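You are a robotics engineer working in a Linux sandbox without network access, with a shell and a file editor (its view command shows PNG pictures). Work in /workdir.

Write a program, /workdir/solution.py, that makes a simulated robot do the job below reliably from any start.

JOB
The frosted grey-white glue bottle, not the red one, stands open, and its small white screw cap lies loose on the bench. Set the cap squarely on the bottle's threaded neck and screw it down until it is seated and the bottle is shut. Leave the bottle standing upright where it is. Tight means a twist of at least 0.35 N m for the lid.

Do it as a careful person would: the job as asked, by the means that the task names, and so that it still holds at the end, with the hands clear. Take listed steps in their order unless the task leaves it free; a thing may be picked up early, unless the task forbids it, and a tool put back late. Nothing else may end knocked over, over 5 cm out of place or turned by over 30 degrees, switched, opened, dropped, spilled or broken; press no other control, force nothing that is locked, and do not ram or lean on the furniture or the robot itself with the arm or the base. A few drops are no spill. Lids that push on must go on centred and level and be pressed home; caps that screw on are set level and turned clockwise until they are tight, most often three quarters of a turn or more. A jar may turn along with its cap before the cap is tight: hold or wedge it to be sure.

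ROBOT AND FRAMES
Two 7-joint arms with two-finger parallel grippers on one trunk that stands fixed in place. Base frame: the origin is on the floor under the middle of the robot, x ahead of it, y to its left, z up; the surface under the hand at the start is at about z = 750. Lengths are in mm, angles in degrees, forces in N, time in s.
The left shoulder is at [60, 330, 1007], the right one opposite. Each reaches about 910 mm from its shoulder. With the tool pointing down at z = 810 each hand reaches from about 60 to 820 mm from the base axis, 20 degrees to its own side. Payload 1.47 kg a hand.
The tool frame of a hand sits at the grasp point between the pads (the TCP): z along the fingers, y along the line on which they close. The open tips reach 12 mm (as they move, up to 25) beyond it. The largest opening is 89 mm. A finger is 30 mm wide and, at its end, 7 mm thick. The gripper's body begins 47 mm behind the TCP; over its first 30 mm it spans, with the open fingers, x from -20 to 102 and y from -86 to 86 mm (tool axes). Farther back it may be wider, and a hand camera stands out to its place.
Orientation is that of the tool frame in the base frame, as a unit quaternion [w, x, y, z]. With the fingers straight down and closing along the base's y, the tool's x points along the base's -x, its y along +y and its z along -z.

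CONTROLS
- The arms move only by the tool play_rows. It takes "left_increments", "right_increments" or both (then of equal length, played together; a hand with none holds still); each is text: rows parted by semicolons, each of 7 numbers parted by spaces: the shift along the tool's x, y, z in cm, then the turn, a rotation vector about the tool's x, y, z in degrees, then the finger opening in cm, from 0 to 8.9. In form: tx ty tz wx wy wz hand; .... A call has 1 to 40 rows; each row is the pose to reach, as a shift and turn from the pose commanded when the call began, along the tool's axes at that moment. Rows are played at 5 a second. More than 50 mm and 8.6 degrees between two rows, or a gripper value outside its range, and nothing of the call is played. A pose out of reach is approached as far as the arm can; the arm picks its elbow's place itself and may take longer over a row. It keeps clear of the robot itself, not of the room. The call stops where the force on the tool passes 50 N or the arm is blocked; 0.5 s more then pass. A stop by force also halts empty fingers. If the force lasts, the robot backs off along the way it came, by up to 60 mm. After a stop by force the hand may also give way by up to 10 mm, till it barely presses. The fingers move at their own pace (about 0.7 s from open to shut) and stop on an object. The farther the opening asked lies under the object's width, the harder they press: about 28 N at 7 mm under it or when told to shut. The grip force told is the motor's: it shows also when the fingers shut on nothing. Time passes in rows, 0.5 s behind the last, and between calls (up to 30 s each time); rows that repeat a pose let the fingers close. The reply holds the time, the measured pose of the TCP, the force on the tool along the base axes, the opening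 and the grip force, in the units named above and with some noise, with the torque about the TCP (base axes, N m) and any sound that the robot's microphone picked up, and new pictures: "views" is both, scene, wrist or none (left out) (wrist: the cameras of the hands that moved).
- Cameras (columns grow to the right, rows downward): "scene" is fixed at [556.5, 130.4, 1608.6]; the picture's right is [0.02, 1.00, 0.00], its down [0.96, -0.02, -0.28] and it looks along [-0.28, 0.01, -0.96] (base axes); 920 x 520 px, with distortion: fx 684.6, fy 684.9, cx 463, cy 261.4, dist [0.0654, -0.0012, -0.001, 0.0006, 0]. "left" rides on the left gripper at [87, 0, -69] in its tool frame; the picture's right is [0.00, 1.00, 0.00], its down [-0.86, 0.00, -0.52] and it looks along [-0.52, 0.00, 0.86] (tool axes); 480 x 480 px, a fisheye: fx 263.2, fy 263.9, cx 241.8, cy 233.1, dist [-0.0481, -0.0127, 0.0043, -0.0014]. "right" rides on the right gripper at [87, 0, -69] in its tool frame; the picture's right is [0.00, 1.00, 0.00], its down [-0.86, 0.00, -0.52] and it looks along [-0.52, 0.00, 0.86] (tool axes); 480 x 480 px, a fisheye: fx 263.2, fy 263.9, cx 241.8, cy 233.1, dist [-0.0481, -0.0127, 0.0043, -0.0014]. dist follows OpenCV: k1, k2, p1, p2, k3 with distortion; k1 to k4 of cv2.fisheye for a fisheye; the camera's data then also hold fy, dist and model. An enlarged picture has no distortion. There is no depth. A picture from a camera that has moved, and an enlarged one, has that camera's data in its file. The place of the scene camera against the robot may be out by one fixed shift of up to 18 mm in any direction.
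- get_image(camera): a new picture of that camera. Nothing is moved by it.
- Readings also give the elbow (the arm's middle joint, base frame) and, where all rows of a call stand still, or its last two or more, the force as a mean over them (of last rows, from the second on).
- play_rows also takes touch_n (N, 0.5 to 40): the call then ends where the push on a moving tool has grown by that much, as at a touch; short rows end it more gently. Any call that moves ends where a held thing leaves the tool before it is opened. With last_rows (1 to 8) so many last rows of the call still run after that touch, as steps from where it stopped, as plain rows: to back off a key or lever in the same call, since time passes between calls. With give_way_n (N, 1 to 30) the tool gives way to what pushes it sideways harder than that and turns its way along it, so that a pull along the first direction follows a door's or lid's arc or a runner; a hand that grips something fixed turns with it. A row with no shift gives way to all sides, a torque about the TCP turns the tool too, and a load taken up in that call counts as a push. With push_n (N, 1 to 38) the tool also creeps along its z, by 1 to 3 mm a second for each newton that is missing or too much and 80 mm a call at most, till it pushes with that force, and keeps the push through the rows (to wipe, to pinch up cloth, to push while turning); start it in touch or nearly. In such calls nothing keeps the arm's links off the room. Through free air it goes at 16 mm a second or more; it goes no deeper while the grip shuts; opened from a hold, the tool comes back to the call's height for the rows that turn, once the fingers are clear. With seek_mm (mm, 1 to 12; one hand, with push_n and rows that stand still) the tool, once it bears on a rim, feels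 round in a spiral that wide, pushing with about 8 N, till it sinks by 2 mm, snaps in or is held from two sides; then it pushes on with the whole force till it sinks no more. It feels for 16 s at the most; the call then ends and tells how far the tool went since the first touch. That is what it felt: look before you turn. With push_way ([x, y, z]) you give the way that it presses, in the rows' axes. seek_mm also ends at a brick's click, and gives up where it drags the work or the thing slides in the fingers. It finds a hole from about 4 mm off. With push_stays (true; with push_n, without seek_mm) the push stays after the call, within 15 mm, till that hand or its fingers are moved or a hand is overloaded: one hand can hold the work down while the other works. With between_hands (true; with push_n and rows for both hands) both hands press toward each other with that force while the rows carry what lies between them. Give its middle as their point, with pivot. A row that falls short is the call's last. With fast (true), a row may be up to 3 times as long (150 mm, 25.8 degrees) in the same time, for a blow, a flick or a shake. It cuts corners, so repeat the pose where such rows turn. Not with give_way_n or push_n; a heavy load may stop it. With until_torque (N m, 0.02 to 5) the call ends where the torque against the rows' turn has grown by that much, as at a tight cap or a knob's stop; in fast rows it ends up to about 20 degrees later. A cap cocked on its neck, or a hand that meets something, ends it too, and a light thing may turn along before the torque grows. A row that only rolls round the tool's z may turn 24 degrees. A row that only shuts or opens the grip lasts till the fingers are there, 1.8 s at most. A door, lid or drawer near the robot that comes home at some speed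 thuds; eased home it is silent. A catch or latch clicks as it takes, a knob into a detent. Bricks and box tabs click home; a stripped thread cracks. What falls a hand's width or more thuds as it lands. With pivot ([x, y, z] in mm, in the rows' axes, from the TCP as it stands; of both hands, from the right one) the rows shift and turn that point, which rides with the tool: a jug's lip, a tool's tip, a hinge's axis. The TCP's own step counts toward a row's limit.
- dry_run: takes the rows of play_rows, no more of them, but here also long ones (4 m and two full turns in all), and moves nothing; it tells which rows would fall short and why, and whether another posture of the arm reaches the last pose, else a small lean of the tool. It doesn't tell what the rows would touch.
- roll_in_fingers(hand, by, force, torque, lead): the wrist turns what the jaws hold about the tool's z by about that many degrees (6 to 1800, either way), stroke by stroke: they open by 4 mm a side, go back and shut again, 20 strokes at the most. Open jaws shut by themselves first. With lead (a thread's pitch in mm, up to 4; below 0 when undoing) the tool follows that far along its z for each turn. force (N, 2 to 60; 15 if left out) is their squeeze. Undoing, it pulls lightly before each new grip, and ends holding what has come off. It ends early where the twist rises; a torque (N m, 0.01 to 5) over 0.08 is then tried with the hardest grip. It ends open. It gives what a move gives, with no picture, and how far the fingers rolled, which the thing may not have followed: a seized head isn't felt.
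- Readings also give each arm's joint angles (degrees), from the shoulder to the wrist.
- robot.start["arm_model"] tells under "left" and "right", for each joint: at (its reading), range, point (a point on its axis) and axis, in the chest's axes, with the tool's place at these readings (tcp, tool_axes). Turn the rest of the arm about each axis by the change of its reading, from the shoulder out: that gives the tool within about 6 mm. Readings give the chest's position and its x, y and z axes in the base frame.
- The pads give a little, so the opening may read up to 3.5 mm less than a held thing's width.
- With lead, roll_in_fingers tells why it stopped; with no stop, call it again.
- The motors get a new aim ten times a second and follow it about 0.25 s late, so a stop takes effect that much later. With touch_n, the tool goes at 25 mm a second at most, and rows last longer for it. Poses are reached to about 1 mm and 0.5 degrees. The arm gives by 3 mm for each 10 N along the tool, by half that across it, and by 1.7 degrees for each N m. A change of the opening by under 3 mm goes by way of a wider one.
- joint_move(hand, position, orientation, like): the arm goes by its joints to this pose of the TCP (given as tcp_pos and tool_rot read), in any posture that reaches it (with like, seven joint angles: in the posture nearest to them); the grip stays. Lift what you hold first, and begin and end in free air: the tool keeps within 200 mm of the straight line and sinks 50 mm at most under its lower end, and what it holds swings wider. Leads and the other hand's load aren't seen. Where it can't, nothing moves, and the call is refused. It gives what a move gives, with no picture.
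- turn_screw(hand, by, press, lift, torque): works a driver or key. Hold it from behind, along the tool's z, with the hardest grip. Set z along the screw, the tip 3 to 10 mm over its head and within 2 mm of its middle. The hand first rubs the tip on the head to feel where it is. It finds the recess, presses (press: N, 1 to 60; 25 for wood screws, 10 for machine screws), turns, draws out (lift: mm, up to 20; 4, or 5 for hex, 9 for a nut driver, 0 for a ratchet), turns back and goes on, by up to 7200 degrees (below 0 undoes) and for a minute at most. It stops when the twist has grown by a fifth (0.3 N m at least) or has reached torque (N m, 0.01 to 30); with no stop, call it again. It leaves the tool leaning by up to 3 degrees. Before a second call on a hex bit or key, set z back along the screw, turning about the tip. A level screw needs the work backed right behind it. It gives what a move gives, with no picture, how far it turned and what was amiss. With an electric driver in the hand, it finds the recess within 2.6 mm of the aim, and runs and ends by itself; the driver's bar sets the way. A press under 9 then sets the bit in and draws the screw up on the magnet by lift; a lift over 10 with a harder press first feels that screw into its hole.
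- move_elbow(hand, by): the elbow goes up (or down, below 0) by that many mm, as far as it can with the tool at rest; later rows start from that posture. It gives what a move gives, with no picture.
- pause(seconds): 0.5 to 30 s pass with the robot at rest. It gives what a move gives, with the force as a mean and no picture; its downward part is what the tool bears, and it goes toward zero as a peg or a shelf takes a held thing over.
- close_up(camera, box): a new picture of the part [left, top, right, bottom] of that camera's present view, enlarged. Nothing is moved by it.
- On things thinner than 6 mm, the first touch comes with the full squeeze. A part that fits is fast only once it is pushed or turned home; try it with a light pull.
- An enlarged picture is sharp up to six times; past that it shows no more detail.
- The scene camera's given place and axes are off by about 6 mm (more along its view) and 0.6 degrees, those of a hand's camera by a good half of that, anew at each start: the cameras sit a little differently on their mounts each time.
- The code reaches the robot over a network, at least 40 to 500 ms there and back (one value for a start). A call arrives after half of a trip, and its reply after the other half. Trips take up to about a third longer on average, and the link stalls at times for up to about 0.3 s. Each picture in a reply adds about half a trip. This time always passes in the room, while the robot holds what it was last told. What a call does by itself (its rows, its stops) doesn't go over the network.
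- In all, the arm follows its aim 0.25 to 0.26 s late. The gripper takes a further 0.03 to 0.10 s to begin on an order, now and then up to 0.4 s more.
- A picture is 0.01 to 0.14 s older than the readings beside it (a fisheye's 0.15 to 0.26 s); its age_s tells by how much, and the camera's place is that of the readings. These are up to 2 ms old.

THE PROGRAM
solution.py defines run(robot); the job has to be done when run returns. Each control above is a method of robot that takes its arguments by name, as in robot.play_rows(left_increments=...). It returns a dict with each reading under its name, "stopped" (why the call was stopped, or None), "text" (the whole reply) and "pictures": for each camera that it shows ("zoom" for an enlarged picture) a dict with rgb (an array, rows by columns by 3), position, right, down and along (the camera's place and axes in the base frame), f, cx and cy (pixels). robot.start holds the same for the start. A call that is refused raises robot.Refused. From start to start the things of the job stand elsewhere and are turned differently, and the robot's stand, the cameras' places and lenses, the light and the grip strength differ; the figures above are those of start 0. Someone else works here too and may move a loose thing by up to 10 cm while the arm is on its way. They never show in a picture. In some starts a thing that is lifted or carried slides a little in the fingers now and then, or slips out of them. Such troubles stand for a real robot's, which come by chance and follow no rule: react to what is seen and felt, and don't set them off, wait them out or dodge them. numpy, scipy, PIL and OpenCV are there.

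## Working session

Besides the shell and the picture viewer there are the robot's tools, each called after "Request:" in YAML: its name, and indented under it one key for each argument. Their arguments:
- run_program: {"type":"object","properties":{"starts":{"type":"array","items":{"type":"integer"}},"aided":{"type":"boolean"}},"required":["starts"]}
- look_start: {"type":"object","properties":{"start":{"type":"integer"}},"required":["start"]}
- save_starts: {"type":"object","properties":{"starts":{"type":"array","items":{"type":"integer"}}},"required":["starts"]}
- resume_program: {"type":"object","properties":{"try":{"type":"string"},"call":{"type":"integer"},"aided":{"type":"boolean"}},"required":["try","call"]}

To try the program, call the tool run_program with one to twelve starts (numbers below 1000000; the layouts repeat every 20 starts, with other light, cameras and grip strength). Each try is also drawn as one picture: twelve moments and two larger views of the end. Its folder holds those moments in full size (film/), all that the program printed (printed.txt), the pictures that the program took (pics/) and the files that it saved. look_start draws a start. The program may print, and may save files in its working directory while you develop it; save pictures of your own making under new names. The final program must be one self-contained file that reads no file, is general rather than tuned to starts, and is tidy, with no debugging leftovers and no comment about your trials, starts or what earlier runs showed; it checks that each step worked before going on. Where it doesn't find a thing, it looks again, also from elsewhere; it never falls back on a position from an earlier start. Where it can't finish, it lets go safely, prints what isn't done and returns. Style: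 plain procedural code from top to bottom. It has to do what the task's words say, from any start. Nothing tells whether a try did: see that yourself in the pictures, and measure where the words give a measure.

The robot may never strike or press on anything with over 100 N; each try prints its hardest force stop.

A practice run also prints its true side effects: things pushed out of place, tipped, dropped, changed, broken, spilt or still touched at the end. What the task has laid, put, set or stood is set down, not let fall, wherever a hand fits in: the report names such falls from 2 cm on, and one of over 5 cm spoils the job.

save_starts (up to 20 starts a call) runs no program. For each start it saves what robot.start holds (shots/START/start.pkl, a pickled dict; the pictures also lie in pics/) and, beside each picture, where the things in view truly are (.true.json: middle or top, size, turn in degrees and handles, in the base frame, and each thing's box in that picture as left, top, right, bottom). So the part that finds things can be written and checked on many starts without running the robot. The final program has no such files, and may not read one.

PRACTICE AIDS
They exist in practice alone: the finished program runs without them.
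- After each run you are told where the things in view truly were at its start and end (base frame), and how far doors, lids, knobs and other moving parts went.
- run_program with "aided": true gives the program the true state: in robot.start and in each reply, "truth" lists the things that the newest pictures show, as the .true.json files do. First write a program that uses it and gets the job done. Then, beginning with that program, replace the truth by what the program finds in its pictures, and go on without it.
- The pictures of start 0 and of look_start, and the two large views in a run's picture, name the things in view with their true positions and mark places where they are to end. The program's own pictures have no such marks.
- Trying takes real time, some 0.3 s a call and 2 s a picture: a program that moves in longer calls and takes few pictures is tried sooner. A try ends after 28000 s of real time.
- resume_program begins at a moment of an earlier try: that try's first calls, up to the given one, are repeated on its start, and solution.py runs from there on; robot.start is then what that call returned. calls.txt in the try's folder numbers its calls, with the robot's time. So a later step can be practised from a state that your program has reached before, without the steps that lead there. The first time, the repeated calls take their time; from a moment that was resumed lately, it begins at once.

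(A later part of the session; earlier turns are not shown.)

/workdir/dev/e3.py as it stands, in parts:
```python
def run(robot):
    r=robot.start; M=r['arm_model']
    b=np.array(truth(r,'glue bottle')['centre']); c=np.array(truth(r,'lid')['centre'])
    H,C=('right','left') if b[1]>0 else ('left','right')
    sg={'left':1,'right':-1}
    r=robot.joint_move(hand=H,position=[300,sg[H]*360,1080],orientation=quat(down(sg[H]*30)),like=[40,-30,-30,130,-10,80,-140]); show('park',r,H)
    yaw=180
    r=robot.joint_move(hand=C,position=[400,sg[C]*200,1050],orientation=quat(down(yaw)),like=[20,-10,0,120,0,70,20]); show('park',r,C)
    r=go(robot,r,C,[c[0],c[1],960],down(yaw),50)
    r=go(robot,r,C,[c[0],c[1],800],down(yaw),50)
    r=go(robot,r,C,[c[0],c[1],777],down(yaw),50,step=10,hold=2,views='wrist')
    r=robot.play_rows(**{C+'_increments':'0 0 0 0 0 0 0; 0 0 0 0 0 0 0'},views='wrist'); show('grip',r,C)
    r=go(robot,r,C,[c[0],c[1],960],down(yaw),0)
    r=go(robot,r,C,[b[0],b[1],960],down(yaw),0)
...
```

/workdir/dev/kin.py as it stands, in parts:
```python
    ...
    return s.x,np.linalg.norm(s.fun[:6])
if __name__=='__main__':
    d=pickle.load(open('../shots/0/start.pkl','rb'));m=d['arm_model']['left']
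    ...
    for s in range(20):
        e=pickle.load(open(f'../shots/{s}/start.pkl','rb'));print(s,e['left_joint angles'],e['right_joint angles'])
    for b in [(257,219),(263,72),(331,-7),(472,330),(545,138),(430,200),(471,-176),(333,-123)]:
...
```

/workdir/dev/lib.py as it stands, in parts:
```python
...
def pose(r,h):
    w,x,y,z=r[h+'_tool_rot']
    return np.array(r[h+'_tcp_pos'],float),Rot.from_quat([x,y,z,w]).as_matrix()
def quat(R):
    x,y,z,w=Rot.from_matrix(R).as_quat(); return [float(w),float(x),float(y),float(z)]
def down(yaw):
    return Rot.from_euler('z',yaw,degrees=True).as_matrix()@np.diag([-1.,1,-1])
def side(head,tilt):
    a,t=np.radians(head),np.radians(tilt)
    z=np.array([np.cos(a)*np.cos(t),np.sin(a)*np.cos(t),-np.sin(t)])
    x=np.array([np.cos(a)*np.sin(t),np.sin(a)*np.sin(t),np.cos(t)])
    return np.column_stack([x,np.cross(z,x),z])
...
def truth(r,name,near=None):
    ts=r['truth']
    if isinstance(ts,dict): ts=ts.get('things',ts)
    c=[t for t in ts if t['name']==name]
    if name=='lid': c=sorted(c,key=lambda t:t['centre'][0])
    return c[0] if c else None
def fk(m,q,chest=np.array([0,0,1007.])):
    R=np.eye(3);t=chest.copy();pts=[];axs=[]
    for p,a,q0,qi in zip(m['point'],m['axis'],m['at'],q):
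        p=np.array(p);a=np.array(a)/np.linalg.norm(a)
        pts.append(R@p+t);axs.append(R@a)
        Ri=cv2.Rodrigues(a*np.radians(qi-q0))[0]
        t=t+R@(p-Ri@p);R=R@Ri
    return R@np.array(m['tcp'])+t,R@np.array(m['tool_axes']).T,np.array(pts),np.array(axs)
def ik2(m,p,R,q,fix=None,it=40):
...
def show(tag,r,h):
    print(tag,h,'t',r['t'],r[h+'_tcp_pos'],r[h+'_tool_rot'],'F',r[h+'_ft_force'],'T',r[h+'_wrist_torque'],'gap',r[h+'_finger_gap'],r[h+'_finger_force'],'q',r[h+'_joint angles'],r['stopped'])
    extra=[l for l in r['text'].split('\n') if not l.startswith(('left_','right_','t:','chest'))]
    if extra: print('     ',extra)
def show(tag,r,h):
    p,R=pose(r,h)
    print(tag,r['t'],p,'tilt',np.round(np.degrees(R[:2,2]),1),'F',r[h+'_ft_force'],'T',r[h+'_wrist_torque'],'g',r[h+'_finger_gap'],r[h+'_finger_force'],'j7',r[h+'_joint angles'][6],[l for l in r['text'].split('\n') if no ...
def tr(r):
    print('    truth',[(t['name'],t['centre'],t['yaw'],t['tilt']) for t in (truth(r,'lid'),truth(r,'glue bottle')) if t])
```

```bash
cd /workdir/dev; cat > kin3.py <<'E'
from lib import *
d=pickle.load(open('../shots/0/start.pkl','rb'));M=d['arm_model']
def solve(m,p,R,like,weight):
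    q=np.array(like,float);W=np.diag(weight)
    for _ in range(40):
        a,B,P,A=fk(m,q)
        e=np.r_[p-a,200*Rot.from_matrix(R@B.T).as_rotvec()]
        J=np.vstack([np.cross(A,a-P).T,200*A.T])
        dq=np.degrees(np.linalg.solve(J.T@J+W@W+100*np.eye(7),J.T@e+W@W@np.radians(like-q)))
        q+=dq*min(1,20/np.abs(dq).max())
    return q,np.linalg.norm(e),P
m=M['right'];lo,hi=np.array(m['range']).T
for b in [(257,219),(263,72),(230,0),(331,-7),(333,123),(441,48),(472,330),(500,400),(545,138),(545,0),(640,100),(430,200),(471,176),(430,-100),(520,-150)]:
    for phi in (40,50,60,75):
        az=np.degrees(np.arctan2(b[1]+330,b[0]-60));head=az+phi;R=side(head,8);u=R[:,2]*[1,1,0]
        out=[]
        for p in (np.array([*b,812.]),np.array([*b,812.])-95*u,np.array([*b,950.])-130*u):
            q,e,P=solve(m,p,R,np.array([40,45,-35,120,120,95,-140.]),[1,6,6,1,12,6,22])
            out.append((q,e,P))
        q,e,P=out[0]
        print(b,int(np.hypot(b[0]-60,b[1]+330)),phi,np.round(q).astype(int),'e',[round(float(o[1]),1) for o in out],'margin',[int(min((o[0]-lo).min(),(hi-o[0]).min())) for o in out],'pole',[int(np.hypot(*o[2][3][:2])) for o in out],'Wz',int(P[4][2]))
E
python3 kin3.py
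```

```text
(257, 219) 583 40 [  95   49  -45  126  135   95 -147] e [0.5, 0.5, 0.3] margin [27, 26, 34] pole [112, 111, 166] Wz 910
(257, 219) 583 50 [  90   53  -45  118  125  102 -146] e [0.3, 0.4, 0.2] margin [28, 26, 34] pole [123, 134, 167] Wz 909
(257, 219) 583 60 [  86   58  -46  109  118  109 -145] e [0.3, 0.4, 0.2] margin [29, 27, 35] pole [134, 162, 180] Wz 908
(257, 219) 583 75 [  80   66  -48   92  111  119 -143] e [0.2, 0.2, 0.3] margin [31, 31, 40] pole [156, 210, 223] Wz 906
(263, 72) 450 40 [ 104   55  -61  150  138  118 -150] e [0.6, 0.7, 0.6] margin [24, 23, 23] pole [84, 87, 352] Wz 912
(263, 72) 450 50 [ 100   63  -64  143  130  127 -150] e [0.6, 0.7, 0.7] margin [24, 23, 24] pole [80, 108, 119] Wz 912
(263, 72) 450 60 [  97   71  -67  135  125  136 -151] e [0.6, 0.7, 0.9] margin [24, 21, 21] pole [83, 131, 215] Wz 912
(263, 72) 450 75 [  94   83  -72  121  123  149 -151] e [0.7, 0.7, 0.9] margin [23, 15, 21] pole [97, 168, 240] Wz 912
(230, 0) 371 40 [ 108   65  -65  163  140  134 -152] e [0.7, 0.9, 1.5] margin [18, 13, 14] pole [58, 92, 166] Wz 913
(230, 0) 371 50 [ 105   76  -68  156  135  146 -151] e [0.7, 2.0, 1.2] margin [23, 0, 15] pole [49, 321, 239] Wz 913
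(230, 0) 371 60 [ 103   87  -71  148  134  156 -151] e [0.7, 1.7, 0.9] margin [21, 3, 21] pole [53, 341, 334] Wz 912
(230, 0) 371 75 [  63   40  -38  131   78  108 -170] e [1.6, 1.4, 1.0] margin [4, 7, 19] pole [240, 338, 315] Wz 921
(331, -7) 421 40 [  93   58  -63  155  138  123 -151] e [0.6, 0.7, 0.6] margin [24, 23, 20] pole [115, 150, 353] Wz 912
(331, -7) 421 50 [  89   67  -66  148  132  134 -151] e [0.6, 0.7, 1.1] margin [24, 19, 18] pole [122, 173, 212] Wz 912
(331, -7) 421 60 [  87   76  -69  140  128  144 -151] e [0.6, 0.7, 0.8] margin [23, 13, 21] pole [132, 195, 310] Wz 912
(331, -7) 421 75 [  83   89  -75  127  128  157 -151] e [0.7, 1.4, 0.9] margin [21, 7, 20] pole [150, 329, 318] Wz 912
(333, 123) 528 40 [  91   50  -53  136  136  104 -149] e [0.5, 0.5, 0.5] margin [26, 24, 27] pole [130, 132, 330] Wz 911
(333, 123) 528 50 [  86   55  -54  129  127  111 -148] e [0.4, 0.5, 0.3] margin [26, 24, 31] pole [140, 158, 168] Wz 910
(333, 123) 528 60 [  83   60  -56  120  120  119 -148] e [0.4, 0.6, 0.4] margin [26, 24, 31] pole [154, 187, 201] Wz 910
(333, 123) 528 75 [  77   68  -58  105  113  129 -148] e [0.4, 0.5, 0.3] margin [26, 25, 33] pole [177, 234, 249] Wz 910
(441, 48) 536 40 [  76   49  -52  135  136  103 -148] e [0.5, 0.5, 0.5] margin [26, 25, 27] pole [190, 201, 340] Wz 910
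(441, 48) 536 50 [  71   54  -53  127  127  110 -148] e [0.4, 0.5, 0.3] margin [26, 24, 32] pole [208, 231, 223] Wz 910
(441, 48) 536 60 [  67   60  -54  119  120  117 -148] e [0.4, 0.5, 0.3] margin [27, 24, 31] pole [225, 261, 262] Wz 910
(441, 48) 536 75 [  62   68  -56  103  113  127 -148] e [0.4, 0.5, 0.3] margin [27, 25, 34] pole [252, 308, 316] Wz 910
(472, 330) 778 40 [  58   63  -17   75  125   66 -136] e [0.2, 0.1, 0.5] margin [38, 34, 43] pole [245, 248, 245] Wz 900
(472, 330) 778 50 [  55   70  -20   64  117   75 -130] e [0.7, 0.4, 0.8] margin [45, 40, 48] pole [262, 278, 268] Wz 893
(472, 330) 778 60 [  51   81  -25   45  114   83 -121] e [1.8, 1.1, 1.3] margin [37, 41, 56] pole [285, 312, 306] Wz 885
(472, 330) 778 75 [  51   84  -33   40  116   95 -119] e [33.9, 41.7, 37.5] margin [34, 34, 43] pole [322, 359, 378] Wz 885
(500, 400) 852 40 [  54   84  -15   36  119   55 -121] e [2.7, 0.5, 1.0] margin [33, 42, 49] pole [263, 272, 260] Wz 883
(500, 400) 852 50 [  53   89  -22   29  119   66 -115] e [23.5, 1.7, 1.6] margin [28, 37, 57] pole [292, 301, 291] Wz 869
(500, 400) 852 60 [  54   83  -27   40  120   75 -118] e [43.2, 28.7, 13.9] margin [35, 34, 45] pole [295, 334, 350] Wz 882
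(500, 400) 852 75 [  55   83  -36   40  123   87 -118] e [82.7, 87.3, 81.9] margin [34, 34, 43] pole [307, 343, 362] Wz 896
(545, 138) 673 40 [  56   52  -32  105  132   82 -144] e [0.3, 0.3, 0.2] margin [31, 29, 36] pole [262, 266, 268] Wz 907
(545, 138) 673 50 [  51   56  -32   97  122   89 -141] e [0.1, 0.2, 0.4] margin [34, 31, 40] pole [284, 299, 288] Wz 904
(545, 138) 673 60 [  48   62  -33   87  116   96 -137] e [0.2, 0.1, 0.5] margin [37, 35, 44] pole [303, 331, 321] Wz 901
(545, 138) 673 75 [  42   74  -36   65  110  107 -131] e [0.6, 0.8, 1.2] margin [43, 39, 53] pole [337, 386, 389] Wz 895
(545, 0) 586 40 [  58   49  -45  125  135   95 -147] e [0.5, 0.5, 0.3] margin [27, 26, 34] pole [260, 269, 246] Wz 909
(545, 0) 586 50 [  53   53  -45  117  125  102 -146] e [0.3, 0.4, 0.2] margin [28, 26, 34] pole [282, 302, 286] Wz 909
(545, 0) 586 60 [  49   58  -46  108  118  108 -145] e [0.2, 0.4, 0.2] margin [30, 27, 36] pole [303, 334, 324] Wz 908
(545, 0) 586 75 [  44   67  -48   91  111  119 -143] e [0.2, 0.2, 0.3] margin [32, 31, 40] pole [332, 382, 382] Wz 906
(640, 100) 722 40 [  42   56  -25   93  129   75 -141] e [0.2, 0.2, 0.3] margin [34, 31, 39] pole [319, 320, 305] Wz 904
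(640, 100) 722 50 [  38   61  -25   84  120   82 -137] e [0.2, 0.1, 0.5] margin [38, 35, 43] pole [340, 352, 334] Wz 900
(640, 100) 722 60 [  35   68  -28   72  115   90 -132] e [0.5, 0.4, 0.8] margin [43, 40, 48] pole [359, 384, 371] Wz 896
(640, 100) 722 75 [  27   85  -32   39  112  101 -121] e [2.4, 6.5, 4.3] margin [33, 30, 37] pole [401, 450, 452] Wz 884
(430, 200) 646 40 [  71   50  -36  112  133   86 -145] e [0.4, 0.4, 0.2] margin [30, 28, 35] pole [199, 204, 231] Wz 908
(430, 200) 646 50 [  66   54  -36  104  123   92 -143] e [0.2, 0.3, 0.3] margin [32, 29, 38] pole [220, 236, 239] Wz 906
(430, 200) 646 60 [  62   60  -37   94  116  100 -140] e [0.1, 0.1, 0.4] margin [34, 32, 41] pole [238, 267, 264] Wz 904
(430, 200) 646 75 [  57   70  -39   74  110  111 -135] e [0.3, 0.4, 0.8] margin [39, 40, 49] pole [268, 319, 325] Wz 899
(471, 176) 651 40 [  66   51  -35  111  133   85 -145] e [0.4, 0.4, 0.2] margin [30, 28, 35] pole [220, 225, 243] Wz 908
(471, 176) 651 50 [  61   55  -35  103  123   92 -142] e [0.1, 0.2, 0.3] margin [32, 30, 38] pole [242, 258, 256] Wz 906
(471, 176) 651 60 [  57   60  -36   93  116   99 -140] e [0.1, 0.1, 0.4] margin [35, 33, 42] pole [260, 289, 284] Wz 903
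(471, 176) 651 75 [  52   71  -39   73  110  110 -135] e [0.4, 0.5, 0.9] margin [40, 41, 49] pole [292, 342, 346] Wz 899
(430, -100) 435 40 [  74   56  -62  153  138  121 -150] e [0.6, 0.7, 0.6] margin [24, 23, 20] pole [201, 242, 226] Wz 912
(430, -100) 435 50 [  70   65  -65  146  131  131 -151] e [0.6, 0.7, 1.0] margin [24, 23, 23] pole [216, 266, 273] Wz 912
(430, -100) 435 60 [  67   73  -68  137  127  140 -151] e [0.6, 0.7, 0.9] margin [24, 17, 20] pole [230, 288, 334] Wz 912
(430, -100) 435 75 [  64   86  -74  124  125  153 -151] e [0.7, 0.7, 0.9] margin [23, 11, 20] pole [250, 319, 370] Wz 912
(520, -150) 493 40 [  58   52  -57  143  137  110 -149] e [0.6, 0.6, 0.3] margin [25, 24, 27] pole [271, 298, 250] Wz 911
(520, -150) 493 50 [  54   58  -59  136  128  118 -149] e [0.5, 0.6, 0.4] margin [25, 24, 29] pole [291, 327, 305] Wz 911
(520, -150) 493 60 [  50   64  -61  127  122  126 -150] e [0.5, 0.6, 0.6] margin [25, 23, 27] pole [309, 353, 347] Wz 911
(520, -150) 493 75 [  45   73  -65  112  116  137 -150] e [0.6, 0.7, 0.6] margin [24, 23, 28] pole [334, 390, 398] Wz 912
```

```bash
cd /workdir/dev; cat > kin4.py <<'E'
from lib import *
d=pickle.load(open('../shots/0/start.pkl','rb'));M=d['arm_model']
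def ray(c,uv):
    K=np.array([[c['f'],0,c['cx']],[0,c['fy'],c['cy']],[0,0,1]])
    n=cv2.undistortPoints(np.array([[uv]],float),K,np.array(c['dist']))[0,0]
    return c['position'],n[0]*c['right']+n[1]*c['down']+c['along']
for s,uv in ((12,(440,51)),(2,(647,90)),(4,(647,167))):
    c=pickle.load(open(f'../shots/{s}/start.pkl','rb'))['pictures']['scene'];o,v=ray(c,uv);print('pole',o+v*(745-o[2])/v[2])
def bfk(m,q):
    n=len(q);R=np.tile(np.eye(3),(n,1,1));t=np.tile([0,0,1007.],(n,1));P=[];A=[]
    for i in range(7):
        p=np.array(m['point'][i]);a=np.array(m['axis'][i]);a=a/np.linalg.norm(a)
        P.append(R@p+t);A.append(R@a)
        R=R@Rot.from_rotvec(np.radians(q[:,i]-m['at'][i])[:,None]*a).as_matrix();t=P[-1]-R@p
    return R@np.array(m['tcp'])+t,R@np.array(m['tool_axes']).T,np.stack(P,1),np.stack(A,1)
def bik(m,p,R,q,it=40):
    for _ in range(it):
        a,B,P,A=bfk(m,q)
        e=np.c_[p-a,200*Rot.from_matrix(R@B.transpose(0,2,1)).as_rotvec()]
        J=np.concatenate([np.cross(A,a[:,None]-P),200*A],2)
        dq=np.degrees((J@np.linalg.solve(J.transpose(0,2,1)@J+25*np.eye(6),e[...,None]))[...,0])
        q=q+dq*np.minimum(1,25/np.abs(dq).max(1,keepdims=True))
    return (q+180)%360-180,np.linalg.norm(e,axis=1),P
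def segd(a,b,c,d_):
    s=np.linspace(0,1,9)[:,None]
    X=a[:,None]*(1-s)+b[:,None]*s;Y=c*(1-s)+d_*s
    return np.linalg.norm(X[:,:,None]-Y[None,None],axis=3).min((1,2))
rng=np.random.default_rng(0)
if __name__=='__main__':
  for b in [(257,219),(263,72),(230,0),(331,-7),(333,123),(314,194)]:
    for h in ('right','left'):
        m=M[h];lo,hi=np.array(m['range']).T;sg=1 if h=='left' else -1
        heads=np.repeat(np.arange(-180,180,15),120);R=np.array([side(a,8) for a in heads])
        q0=rng.uniform(lo,hi,(len(R),7))
        q,e,P=bik(m,np.array([*b,812.]),R,q0)
        q2,e2,P2=bik(m,np.array([*b,812.])-100*R[:,:,2]*[1,1,0],R,q,10)
        sc=[]
        for qq,PP in((q,P),(q2,P2)):
            lim=np.minimum(qq-lo,hi-qq).min(1)*3
            pole=np.minimum(segd(PP[:,0],PP[:,3],np.array([-20,0,750]),np.array([-20,0,1500])),segd(PP[:,3],PP[:,4],np.array([-20,0,750]),np.array([-20,0,1500])))-100
            col=np.minimum(segd(PP[:,0],PP[:,3],np.array([*b,950]),np.array([*b,1200])),segd(PP[:,3],PP[:,4],np.array([*b,950]),np.array([*b,1200])))-150
            base=np.min([np.hypot(*(PP[:,k,:2]-[60,y]).T) for k in(4,6) for y in(330,-330)],0)-150
            sc+=[lim,pole,col,base,(PP[:,4,2]-850)*2,PP[:,3,2]-900,(150-qq[:,3])*2+40,(140-qq[:,5])*2+30]
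        sc=np.array(sc).min(0);sc[(e>1)|(e2>1)|(q[:,1]<0)]=-999
        print(b,h)
        best=sorted([max(np.where(heads==a)[0],key=lambda i:sc[i]) for a in np.unique(heads)],key=lambda i:-sc[i])[:4]
        for i in best:
            if sc[i]>10:print('   head',heads[i],'phi',int((heads[i]-np.degrees(np.arctan2(b[1]-sg*330,b[0]-60))+180)%360-180),int(sc[i]),np.round(q[i]).astype(int),P[i,3].astype(int),P[i,4].astype(int))
E
python3 kin4.py
```

```text
pole [-124.75524288   -2.01466648  745.        ]
pole [-103.47767112    1.37538259  745.        ]
pole [-100.36529978    9.96923634  745.        ]
(257, 219) right
   head 135 phi 64 97 [   3   66   54  106   48   48 -137] [ 337 -271 1097] [387  15 901]
   head 150 phi 79 95 [  30   58   22   87   60   81 -139] [ 287 -174 1120] [436  57 903]
   head 120 phi 49 90 [ -10   79   69  119   50   20 -143] [ 355 -330 1043] [335  -7 906]
   head 90 phi 19 57 [ -5  67  63 126 139  34 145] [ 342 -309 1097] [300 -16 907]
(257, 219) left
   head -150 phi -120 71 [ -64   62   57  129   -4   89 -132] [ 220  554 1118] [434 386 896]
   head -135 phi -105 67 [ -61   45   47  136   13   81 -147] [ 205  516 1187] [394 414 909]
   head -165 phi -135 61 [ -60   76   64  121  -16  101 -122] [ 247  556 1053] [470 343 885]
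   head -120 phi -90 50 [ -68   39   45  145   24   75 -154] [ 175  512 1212] [345 439 913]
(263, 72) right
   head 150 phi 86 94 [  -3   54   41  112   39   74 -142] [ 321 -308 1148] [443 -86 905]
   head 165 phi 101 92 [   3   61   42   97   27   86 -135] [ 333 -280 1112] [477 -40 899]
   head 135 phi 71 89 [ -17   54   51  125   46   56 -145] [ 318 -365 1151] [ 398 -125  907]
   head 120 phi 56 58 [ -27   56   59  137   61   41 -155] [ 311 -407 1146] [ 353 -147  914]
(263, 72) left
   head -165 phi -113 93 [ -26   61   52  114    9   87 -134] [ 323  411 1118] [477 186 898]
   head -150 phi -98 89 [ -33   55   50  125   19   76 -139] [ 298  437 1149] [442 233 903]
   head -180 phi -128 77 [ -15   64   50  103    3   99 -134] [ 339  363 1102] [500 126 898]
   head -135 phi -83 67 [ -40   48   50  136   32   66 -146] [ 270  454 1177] [399 268 908]
(230, 0) right
   head 165 phi 102 96 [ -13   58   49  114   19   81 -136] [ 329 -350 1130] [ 445 -112  900]
   head -180 phi 117 88 [  -5   65   49  102   10   93 -133] [ 342 -313 1100] [467 -55 897]
   head 150 phi 87 87 [ -20   52   49  126   31   69 -142] [ 310 -378 1159] [ 411 -158  906]
   head 135 phi 72 64 [ -27   47   50  138   46   60 -151] [ 289 -399 1183] [ 370 -192  912]
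(230, 0) left
   head -165 phi -102 95 [ -12   58   48  114   20   81 -137] [ 328  347 1133] [445 111 901]
   head -150 phi -87 86 [ -15   48   44  126   36   72 -146] [ 304  357 1174] [412 154 908]
   head -180 phi -117 84 [  -2   62   46  101   13   94 -136] [ 336  300 1112] [466  53 900]
   head -135 phi -72 65 [ -24   44   48  137   48   62 -153] [ 286  386 1192] [371 190 913]
(331, -7) right
   head 135 phi 84 96 [ -28   57   50  120   33   67 -139] [ 310 -418 1140] [ 462 -209  903]
   head 150 phi 99 96 [ -17   59   44  105   25   82 -136] [ 329 -372 1125] [ 509 -170  900]
   head 165 phi 114 79 [  -9   67   45   91   15   96 -132] [ 345 -337 1089] [ 545 -122  897]
   head 120 phi 69 76 [ -35   52   52  132   48   55 -148] [ 288 -439 1163] [ 413 -230  910]
(331, -7) left
   head -135 phi -83 95 [ -30   61   53  119   29   64 -135] [ 316  427 1123] [460 198 899]
   head -150 phi -98 95 [ -15   60   44  104   27   82 -136] [ 332  363 1122] [509 157 900]
   head -165 phi -113 79 [ -12   72   52   89   10   94 -127] [ 351  347 1066] [545 113 891]
   head -120 phi -68 73 [ -30   50   50  130   53   57 -150] [ 292  417 1171] [416 215 911]
(333, 123) right
   head 135 phi 76 97 [  -7   61   47  106   43   62 -137] [ 335 -324 1119] [463 -80 901]
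   head 150 phi 91 93 [   9   61   33   88   42   84 -136] [ 329 -257 1109] [511 -41 900]
   head 120 phi 61 88 [ -27   76   66  122   31   32 -131] [ 340 -418 1055] [ 401 -111  895]
   head 105 phi 46 64 [ -33   84   72  132   50   11 -149] [ 333 -447 1020] [ 356 -114  910]
(333, 123) left
   head -150 phi -112 91 [ -40   63   53  112    9   87 -132] [ 299  473 1109] [510 290 896]
   head -135 phi -97 76 [ -31   45   35  122   33   83 -150] [ 279  424 1184] [472 316 911]
   head -165 phi -127 74 [ -30   68   53  100    1  100 -131] [ 326  435 1085] [547 239 895]
   head -120 phi -82 72 [ -49   46   47  134   37   68 -149] [ 244  480 1185] [416 346 910]
(314, 194) right
   head 135 phi 70 96 [   7   61   43   99   52   61 -138] [ 328 -262 1115] [445  -9 902]
   head 150 phi 85 95 [  29   61   17   79   58   89 -137] [ 298 -180 1103] [493  31 901]
   head 120 phi 55 86 [  -6   65   57  113   60   38 -146] [ 340 -317 1105] [395 -31 908]
   head 90 phi 25 74 [-19  89  73 118 135  12 129] [ 353 -379  994] [373 -43 893]
(314, 194) left
   head -135 phi -106 88 [ -54   52   48  126   15   82 -142] [ 237  512 1161] [447 394 905]
   head -150 phi -121 83 [ -47   58   49  116    6   92 -138] [ 270  497 1134] [493 356 902]
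   head -165 phi -136 72 [ -42   67   55  107   -5  102 -133] [ 297  486 1094] [528 309 897]
   head -120 phi -91 68 [ -60   45   46  136   27   74 -148] [ 207  512 1190] [397 417 910]
```

```bash
cd /workdir; cat > dev/e7.py <<'E'
SIDE={'left':1,'right':-1}
UP=np.array([0,0,1.])
def solve(m,p,R,like,weight):
    like=np.array(like,float);q=like.copy();W=np.diag(np.square(weight))
    for _ in range(30):
        a,B,P,A=fk(m,q)
        e=np.r_[p-a,200*cv2.Rodrigues(R@B.T)[0].ravel()]
        J=np.vstack([np.cross(A,a-P).T,200*A.T])
        dq=np.degrees(np.linalg.solve(J.T@J+W+100*np.eye(7),J.T@e+W@np.radians(like-q)))
        q+=dq*min(1,20/np.abs(dq).max())
    return q,np.linalg.norm(e),P
def line_gap(a,b,xy):
    return min(np.linalg.norm((a+(b-a)*s)[:2]-xy) for s in np.linspace(0,1,9))
def plan_hold(M,h,b):
    m=M[h];lo,hi=np.array(m['range']).T;best=(-1e9,)
    az=np.degrees(np.arctan2(b[1]-SIDE[h]*330,b[0]-60))
    for like,phis in (([50,45,-35,120,120,95,-140],(35,45,55,65)),([-5,58,48,112,40,65,-140],(65,75,85,95))):
        for phi in phis:
            R=side(az-SIDE[h]*phi,8);u=R[:,2]*[1,1,0];g=np.array([b[0],b[1],812.])
            q,w,sc=like,[1,6,6,1,12,6,22],[]
            for p in (g,g-110*u,g-130*u+95*UP,g-150*u+190*UP):
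                q,e,P=solve(m,p,R,q,w);w=[5]*7
                sc+=[3*min((q-lo).min(),(hi-q).min()),120-20*e,line_gap(P[0],P[3],[-110,0])-100,line_gap(P[3],P[4],b[:2])-130,2*(P[4][2]-850),340-2*q[3],2*abs(q[5]),max(520,b[0]+60)+40-P[4][0]]
            if min(sc)>best[0]: best=(min(sc),R,q,phi,int(np.argmin(sc)))
    return best
def glide(robot,r,h,p,R,gap,step=40,**kw):
    p0,R0=pose(r,h);d=R0.T@(np.array(p,float)-p0);w=Rot.from_matrix(R0.T@R).as_rotvec(degrees=True)
    n=int(min(38,max(2,np.ceil(1.5*np.linalg.norm(d)/step),np.ceil(1.5*np.linalg.norm(w)/8))))
    s=np.minimum(np.arange(1,n+2)/n,1);s=s*s*(3-2*s)
    r=robot.play_rows(**{h+'_increments':'; '.join(' '.join('%.3f'%v for v in [*(d*k/10),*(w*k),gap/10]) for k in s)},**kw)
    e=np.linalg.norm(pose(r,h)[0]-p)
    if e>2.5 or r['stopped']: print('   glide',h,np.round(p),'err',round(e,1),r['stopped'],r[h+'_joint angles'])
    return r
def exact(robot,r,h,p,R,gap):
    for k in range(3):
        r=glide(robot,r,h,p,R,gap,step=20)
        if np.linalg.norm(pose(r,h)[0]-p)<.4:break
    return r
def roll(robot,h,a,gap,rate=20,**kw):
    n=int(np.ceil(abs(a)/rate))
    return robot.play_rows(**{h+'_increments':'; '.join(f'0 0 0 0 0 {a*min(i,n)/n:.2f} {gap/10}' for i in range(1,n+3))},**kw)
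def grip(robot,h,gap): return robot.play_rows(**{h+'_increments':f'0 0 0 0 0 0 {gap/10}; 0 0 0 0 0 0 {gap/10}'})
LOG=[]
def snap(robot,tag,cam,box=None):
    r=robot.close_up(camera=cam,box=box) if box else robot.get_image(camera=cam)
    LOG.append((tag,cam,r));return r
def rel(r,rr,h):
    t=truth(rr,'lid')
    if t is None: return None
    p,R=pose(r,h);return np.round(R.T@(np.array(t['centre'])-p),1).tolist(),t['tilt']
def run(robot):
    try: job(robot)
    finally: pickle.dump(LOG,open('log.pkl','wb'))
def job(robot):
    r=robot.start; M=r['arm_model']
    b=np.array(truth(r,'glue bottle')['centre']); c=np.array(truth(r,'lid')['centre'])
    def upd(tag,x):
        for name,v in(('glue bottle',b),('lid',c)):
            t=truth(x,name)
            if t and (name!='lid' or t['centre'][2]<800):
                if np.linalg.norm(v-t['centre'])>3: print('MOVED',tag,x['t'] if 't' in x else '',name,v,t['centre'],t['tilt'])
                v[:]=t['centre']
    H,C=('right','left') if b[1]>0 else ('left','right')
    r=robot.joint_move(hand=H,position=[300,SIDE[H]*360,1080],orientation=quat(down(SIDE[H]*30)),like=[28,-51,-20,135,-15,94,-136])
    r=robot.joint_move(hand=C,position=[420,SIDE[C]*200,1060],orientation=quat(down(180)),like=[20,-10,0,120,0,70,20])
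    for cam in('scene','left','right'): upd('park',snap(robot,'park',cam))
    r=glide(robot,r,C,[c[0],c[1],930],down(180),60)
    upd('over',snap(robot,'over',C))
    to=np.degrees(np.arctan2(*(b-c)[1::-1]))
    yaw=to if np.linalg.norm((b-c)[:2])<170 else 180
    if np.cos(np.radians(yaw-180))<-.3: yaw=180+np.sign(np.sin(np.radians(yaw-180)))*105
    r=glide(robot,r,C,[c[0],c[1],930],down(yaw-40),60)
    r=glide(robot,r,C,[c[0],c[1],815],down(yaw-40),60)
    upd('near1',snap(robot,'near1',C,[150,130,330,310]))
    r=glide(robot,r,C,[c[0],c[1],815],down(yaw+40),60)
    upd('near2',snap(robot,'near2',C,[150,130,330,310]))
    r=exact(robot,r,C,[c[0],c[1],777],down(yaw+40),50)
    r=grip(robot,C,0);zp=pose(r,C)[0][2];print('grip',r[C+'_finger_gap'],r[C+'_finger_force'],zp)
    def inhand(tag):
        x=snap(robot,tag,C,[170,200,310,340]);print(tag,r['t'],rel(r,x,C),r[C+'_finger_gap'],end=' | ')
        if r[C+'_finger_gap']<20: print('LOST',truth(snap(robot,'lost','scene'),'lid'),truth(snap(robot,'lost',C),'lid'));return False
        return True
    r=glide(robot,r,C,[c[0],c[1],815],down(yaw+40),0)
    if not inhand('lift'):return
    r=glide(robot,r,C,[c[0],c[1],950],down(yaw+40),0)
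    sc,R,q,phi,why=plan_hold(M,H,b);u=R[:,2]*[1,1,0];u/=np.linalg.norm(u)
    r=glide(robot,r,C,np.r_[(b+110*u)[:2],950],down(180),0)
    if not inhand('wait'):return
    g=np.r_[b[:2],812]
    r=robot.joint_move(hand=H,position=list(g-150*u+190*UP),orientation=quat(R),like=list(q))
    upd('high',snap(robot,'high',H));g=np.r_[b[:2],812]
    r=glide(robot,r,H,g-110*u,R,89)
    upd('pre',snap(robot,'pre',H));snap(robot,'pre',H,[160,70,320,230]);g=np.r_[b[:2],812]
    r=exact(robot,r,H,g-45*u,R,89);snap(robot,'close',H,[160,90,320,250])
    r=exact(robot,r,H,g-6*u,R,89)
    r=grip(robot,H,0);print('\nhold',H,int(sc),phi,why,np.round(q),r[H+'_joint angles'],r[H+'_finger_gap'],r[H+'_finger_force'],r[H+'_ft_force'])
    upd('held',snap(robot,'held',H,[150,130,330,310]))
    r=glide(robot,r,C,[b[0],b[1],950],down(180),0)
    for k,a in enumerate((120,240)):
        r=glide(robot,r,C,[b[0],b[1],925],down(a),0)
        snap(robot,f'neck{k}',C,[170,170,310,310])
        if not inhand(f'neck{k}h'):return
    a=np.degrees(np.arctan2(u[1],u[0]));a=a if np.cos(np.radians(a-180))>0 else a+180
    r=exact(robot,r,C,[b[0],b[1],zp+130],down(a),0)
    snap(robot,'above',H,[130,40,350,260])
    if not inhand('above'):return
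    r=glide(robot,r,C,[b[0],b[1],zp+110],down(a),0,step=2,touch_n=3);print('\ntouch',round(pose(r,C)[0][2]-zp,1))
    r=robot.play_rows(**{C+'_increments':'; '.join(['0 0 0 0 0 0 0']*4)},push_n=5,seek_mm=6);show('seek',r,C);print('sunk',round(pose(r,C)[0][2]-zp,1))
    snap(robot,'sunk',H,[130,80,350,300]);inhand('sunk')
    if pose(r,C)[0][2]-zp>118: return
    p,Rc=pose(r,C)
    r=robot.play_rows(**{C+'_increments':'0 0 -0.15 0 0 0 0; 0 0 -0.15 0 0 0 4; 0 0 -0.15 0 0 0 4'})
    j7=r[C+'_joint angles'][6]*-SIDE[C]
    r=roll(robot,C,-155-j7,40)
    r=exact(robot,r,C,[p[0],p[1],890.5],down(np.degrees(np.arctan2(*-pose(r,C)[1][1::-1,0]))),40)
    r=grip(robot,C,0);j0=r[C+'_joint angles'][6];show('\nregrip',r,C)
    r=roll(robot,C,220,0,rate=10,push_n=4,until_torque=.2);show('fast',r,C)
    if not r['stopped']: r=roll(robot,C,80,0,rate=2.5,push_n=4,until_torque=.2);show('slow',r,C)
    for k in range(14):
        r=roll(robot,C,3,0);T=(r[C+'_wrist_torque'][2]-r[H+'_wrist_torque'][2])/2;print((round(abs(r[C+'_joint angles'][6]-j0)),round(T,2)),end='')
        if T>.5:break
    r=grip(robot,C,45);p,Rc=pose(r,C);r=glide(robot,r,C,p+100*UP,Rc,45)
    x=snap(robot,'done',H,[150,110,330,290]);print();tr(x)
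    r=grip(robot,H,89);r=glide(robot,r,H,g-110*u,R,89);r=glide(robot,r,H,g-150*u+190*UP,R,89)
    tr(snap(robot,'end',H))
E
cat dev/lib.py dev/e7.py > solution.py; cd dev; cat > tp.py <<'E'
exec(open('../solution.py').read())
import json,time
M=pickle.load(open('../shots/0/start.pkl','rb'))['arm_model']
for b in [(257,219),(263,72),(230,0),(331,-7),(333,-123),(441,48),(472,330),(545,138),(545,0),(640,100),(430,200),(471,-176),(200,300),(540,400)]:
    t=time.time();h='right' if b[1]>0 else 'left';sc,R,q,phi,why=plan_hold(M,h,np.array([*b,0.]));print(b,int(sc),phi,divmod(why,8),np.round(q),round(time.time()-t,1))
E
python3 tp.py
```

```text
(257, 219) 73 65 (3, 7) [ -17.   42.   59.  105.   48.   74. -121.] 0.4
(263, 72) 75 65 (0, 5) [ -59.   39.   79.  127.   41.   77. -123.] 0.4
(230, 0) 66 75 (0, 5) [ -56.   32.   69.  122.   38.   94. -129.] 0.4
(331, -7) 69 65 (0, 5) [ -76.   39.   81.  129.   40.   78. -124.] 0.4
(333, -123) 64 65 (3, 7) [ -43.   40.   67.  115.   46.   74. -122.] 0.4
(441, 48) 61 55 (1, 0) [  69.   44.  -84.  126.  100.  130. -138.] 0.4
(472, 330) 87 35 (1, 0) [  58.   24.  -26.  110.  112.   68. -131.] 0.4
(545, 138) 91 55 (1, 7) [  46.   36.  -47.  103.  101.  104. -129.] 0.4
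(545, 0) 97 65 (1, 7) [ -52.   42.   59.  105.   49.   74. -121.] 0.4
(640, 100) 97 55 (0, 4) [  32.   40.  -38.   92.  103.   99. -125.] 0.5
(430, 200) 78 45 (1, 0) [  71.   21.  -57.  123.  101.   92. -134.] 0.5
(471, -176) 79 45 (1, 0) [  66.   22.  -55.  122.  102.   92. -134.] 0.4
(200, 300) 93 65 (3, 7) [   5.   46.   50.   92.   51.   74. -118.] 0.4
(540, 400) -72 35 (0, 1) [  50.   39.  -16.   86.  112.   62. -124.] 0.4
```

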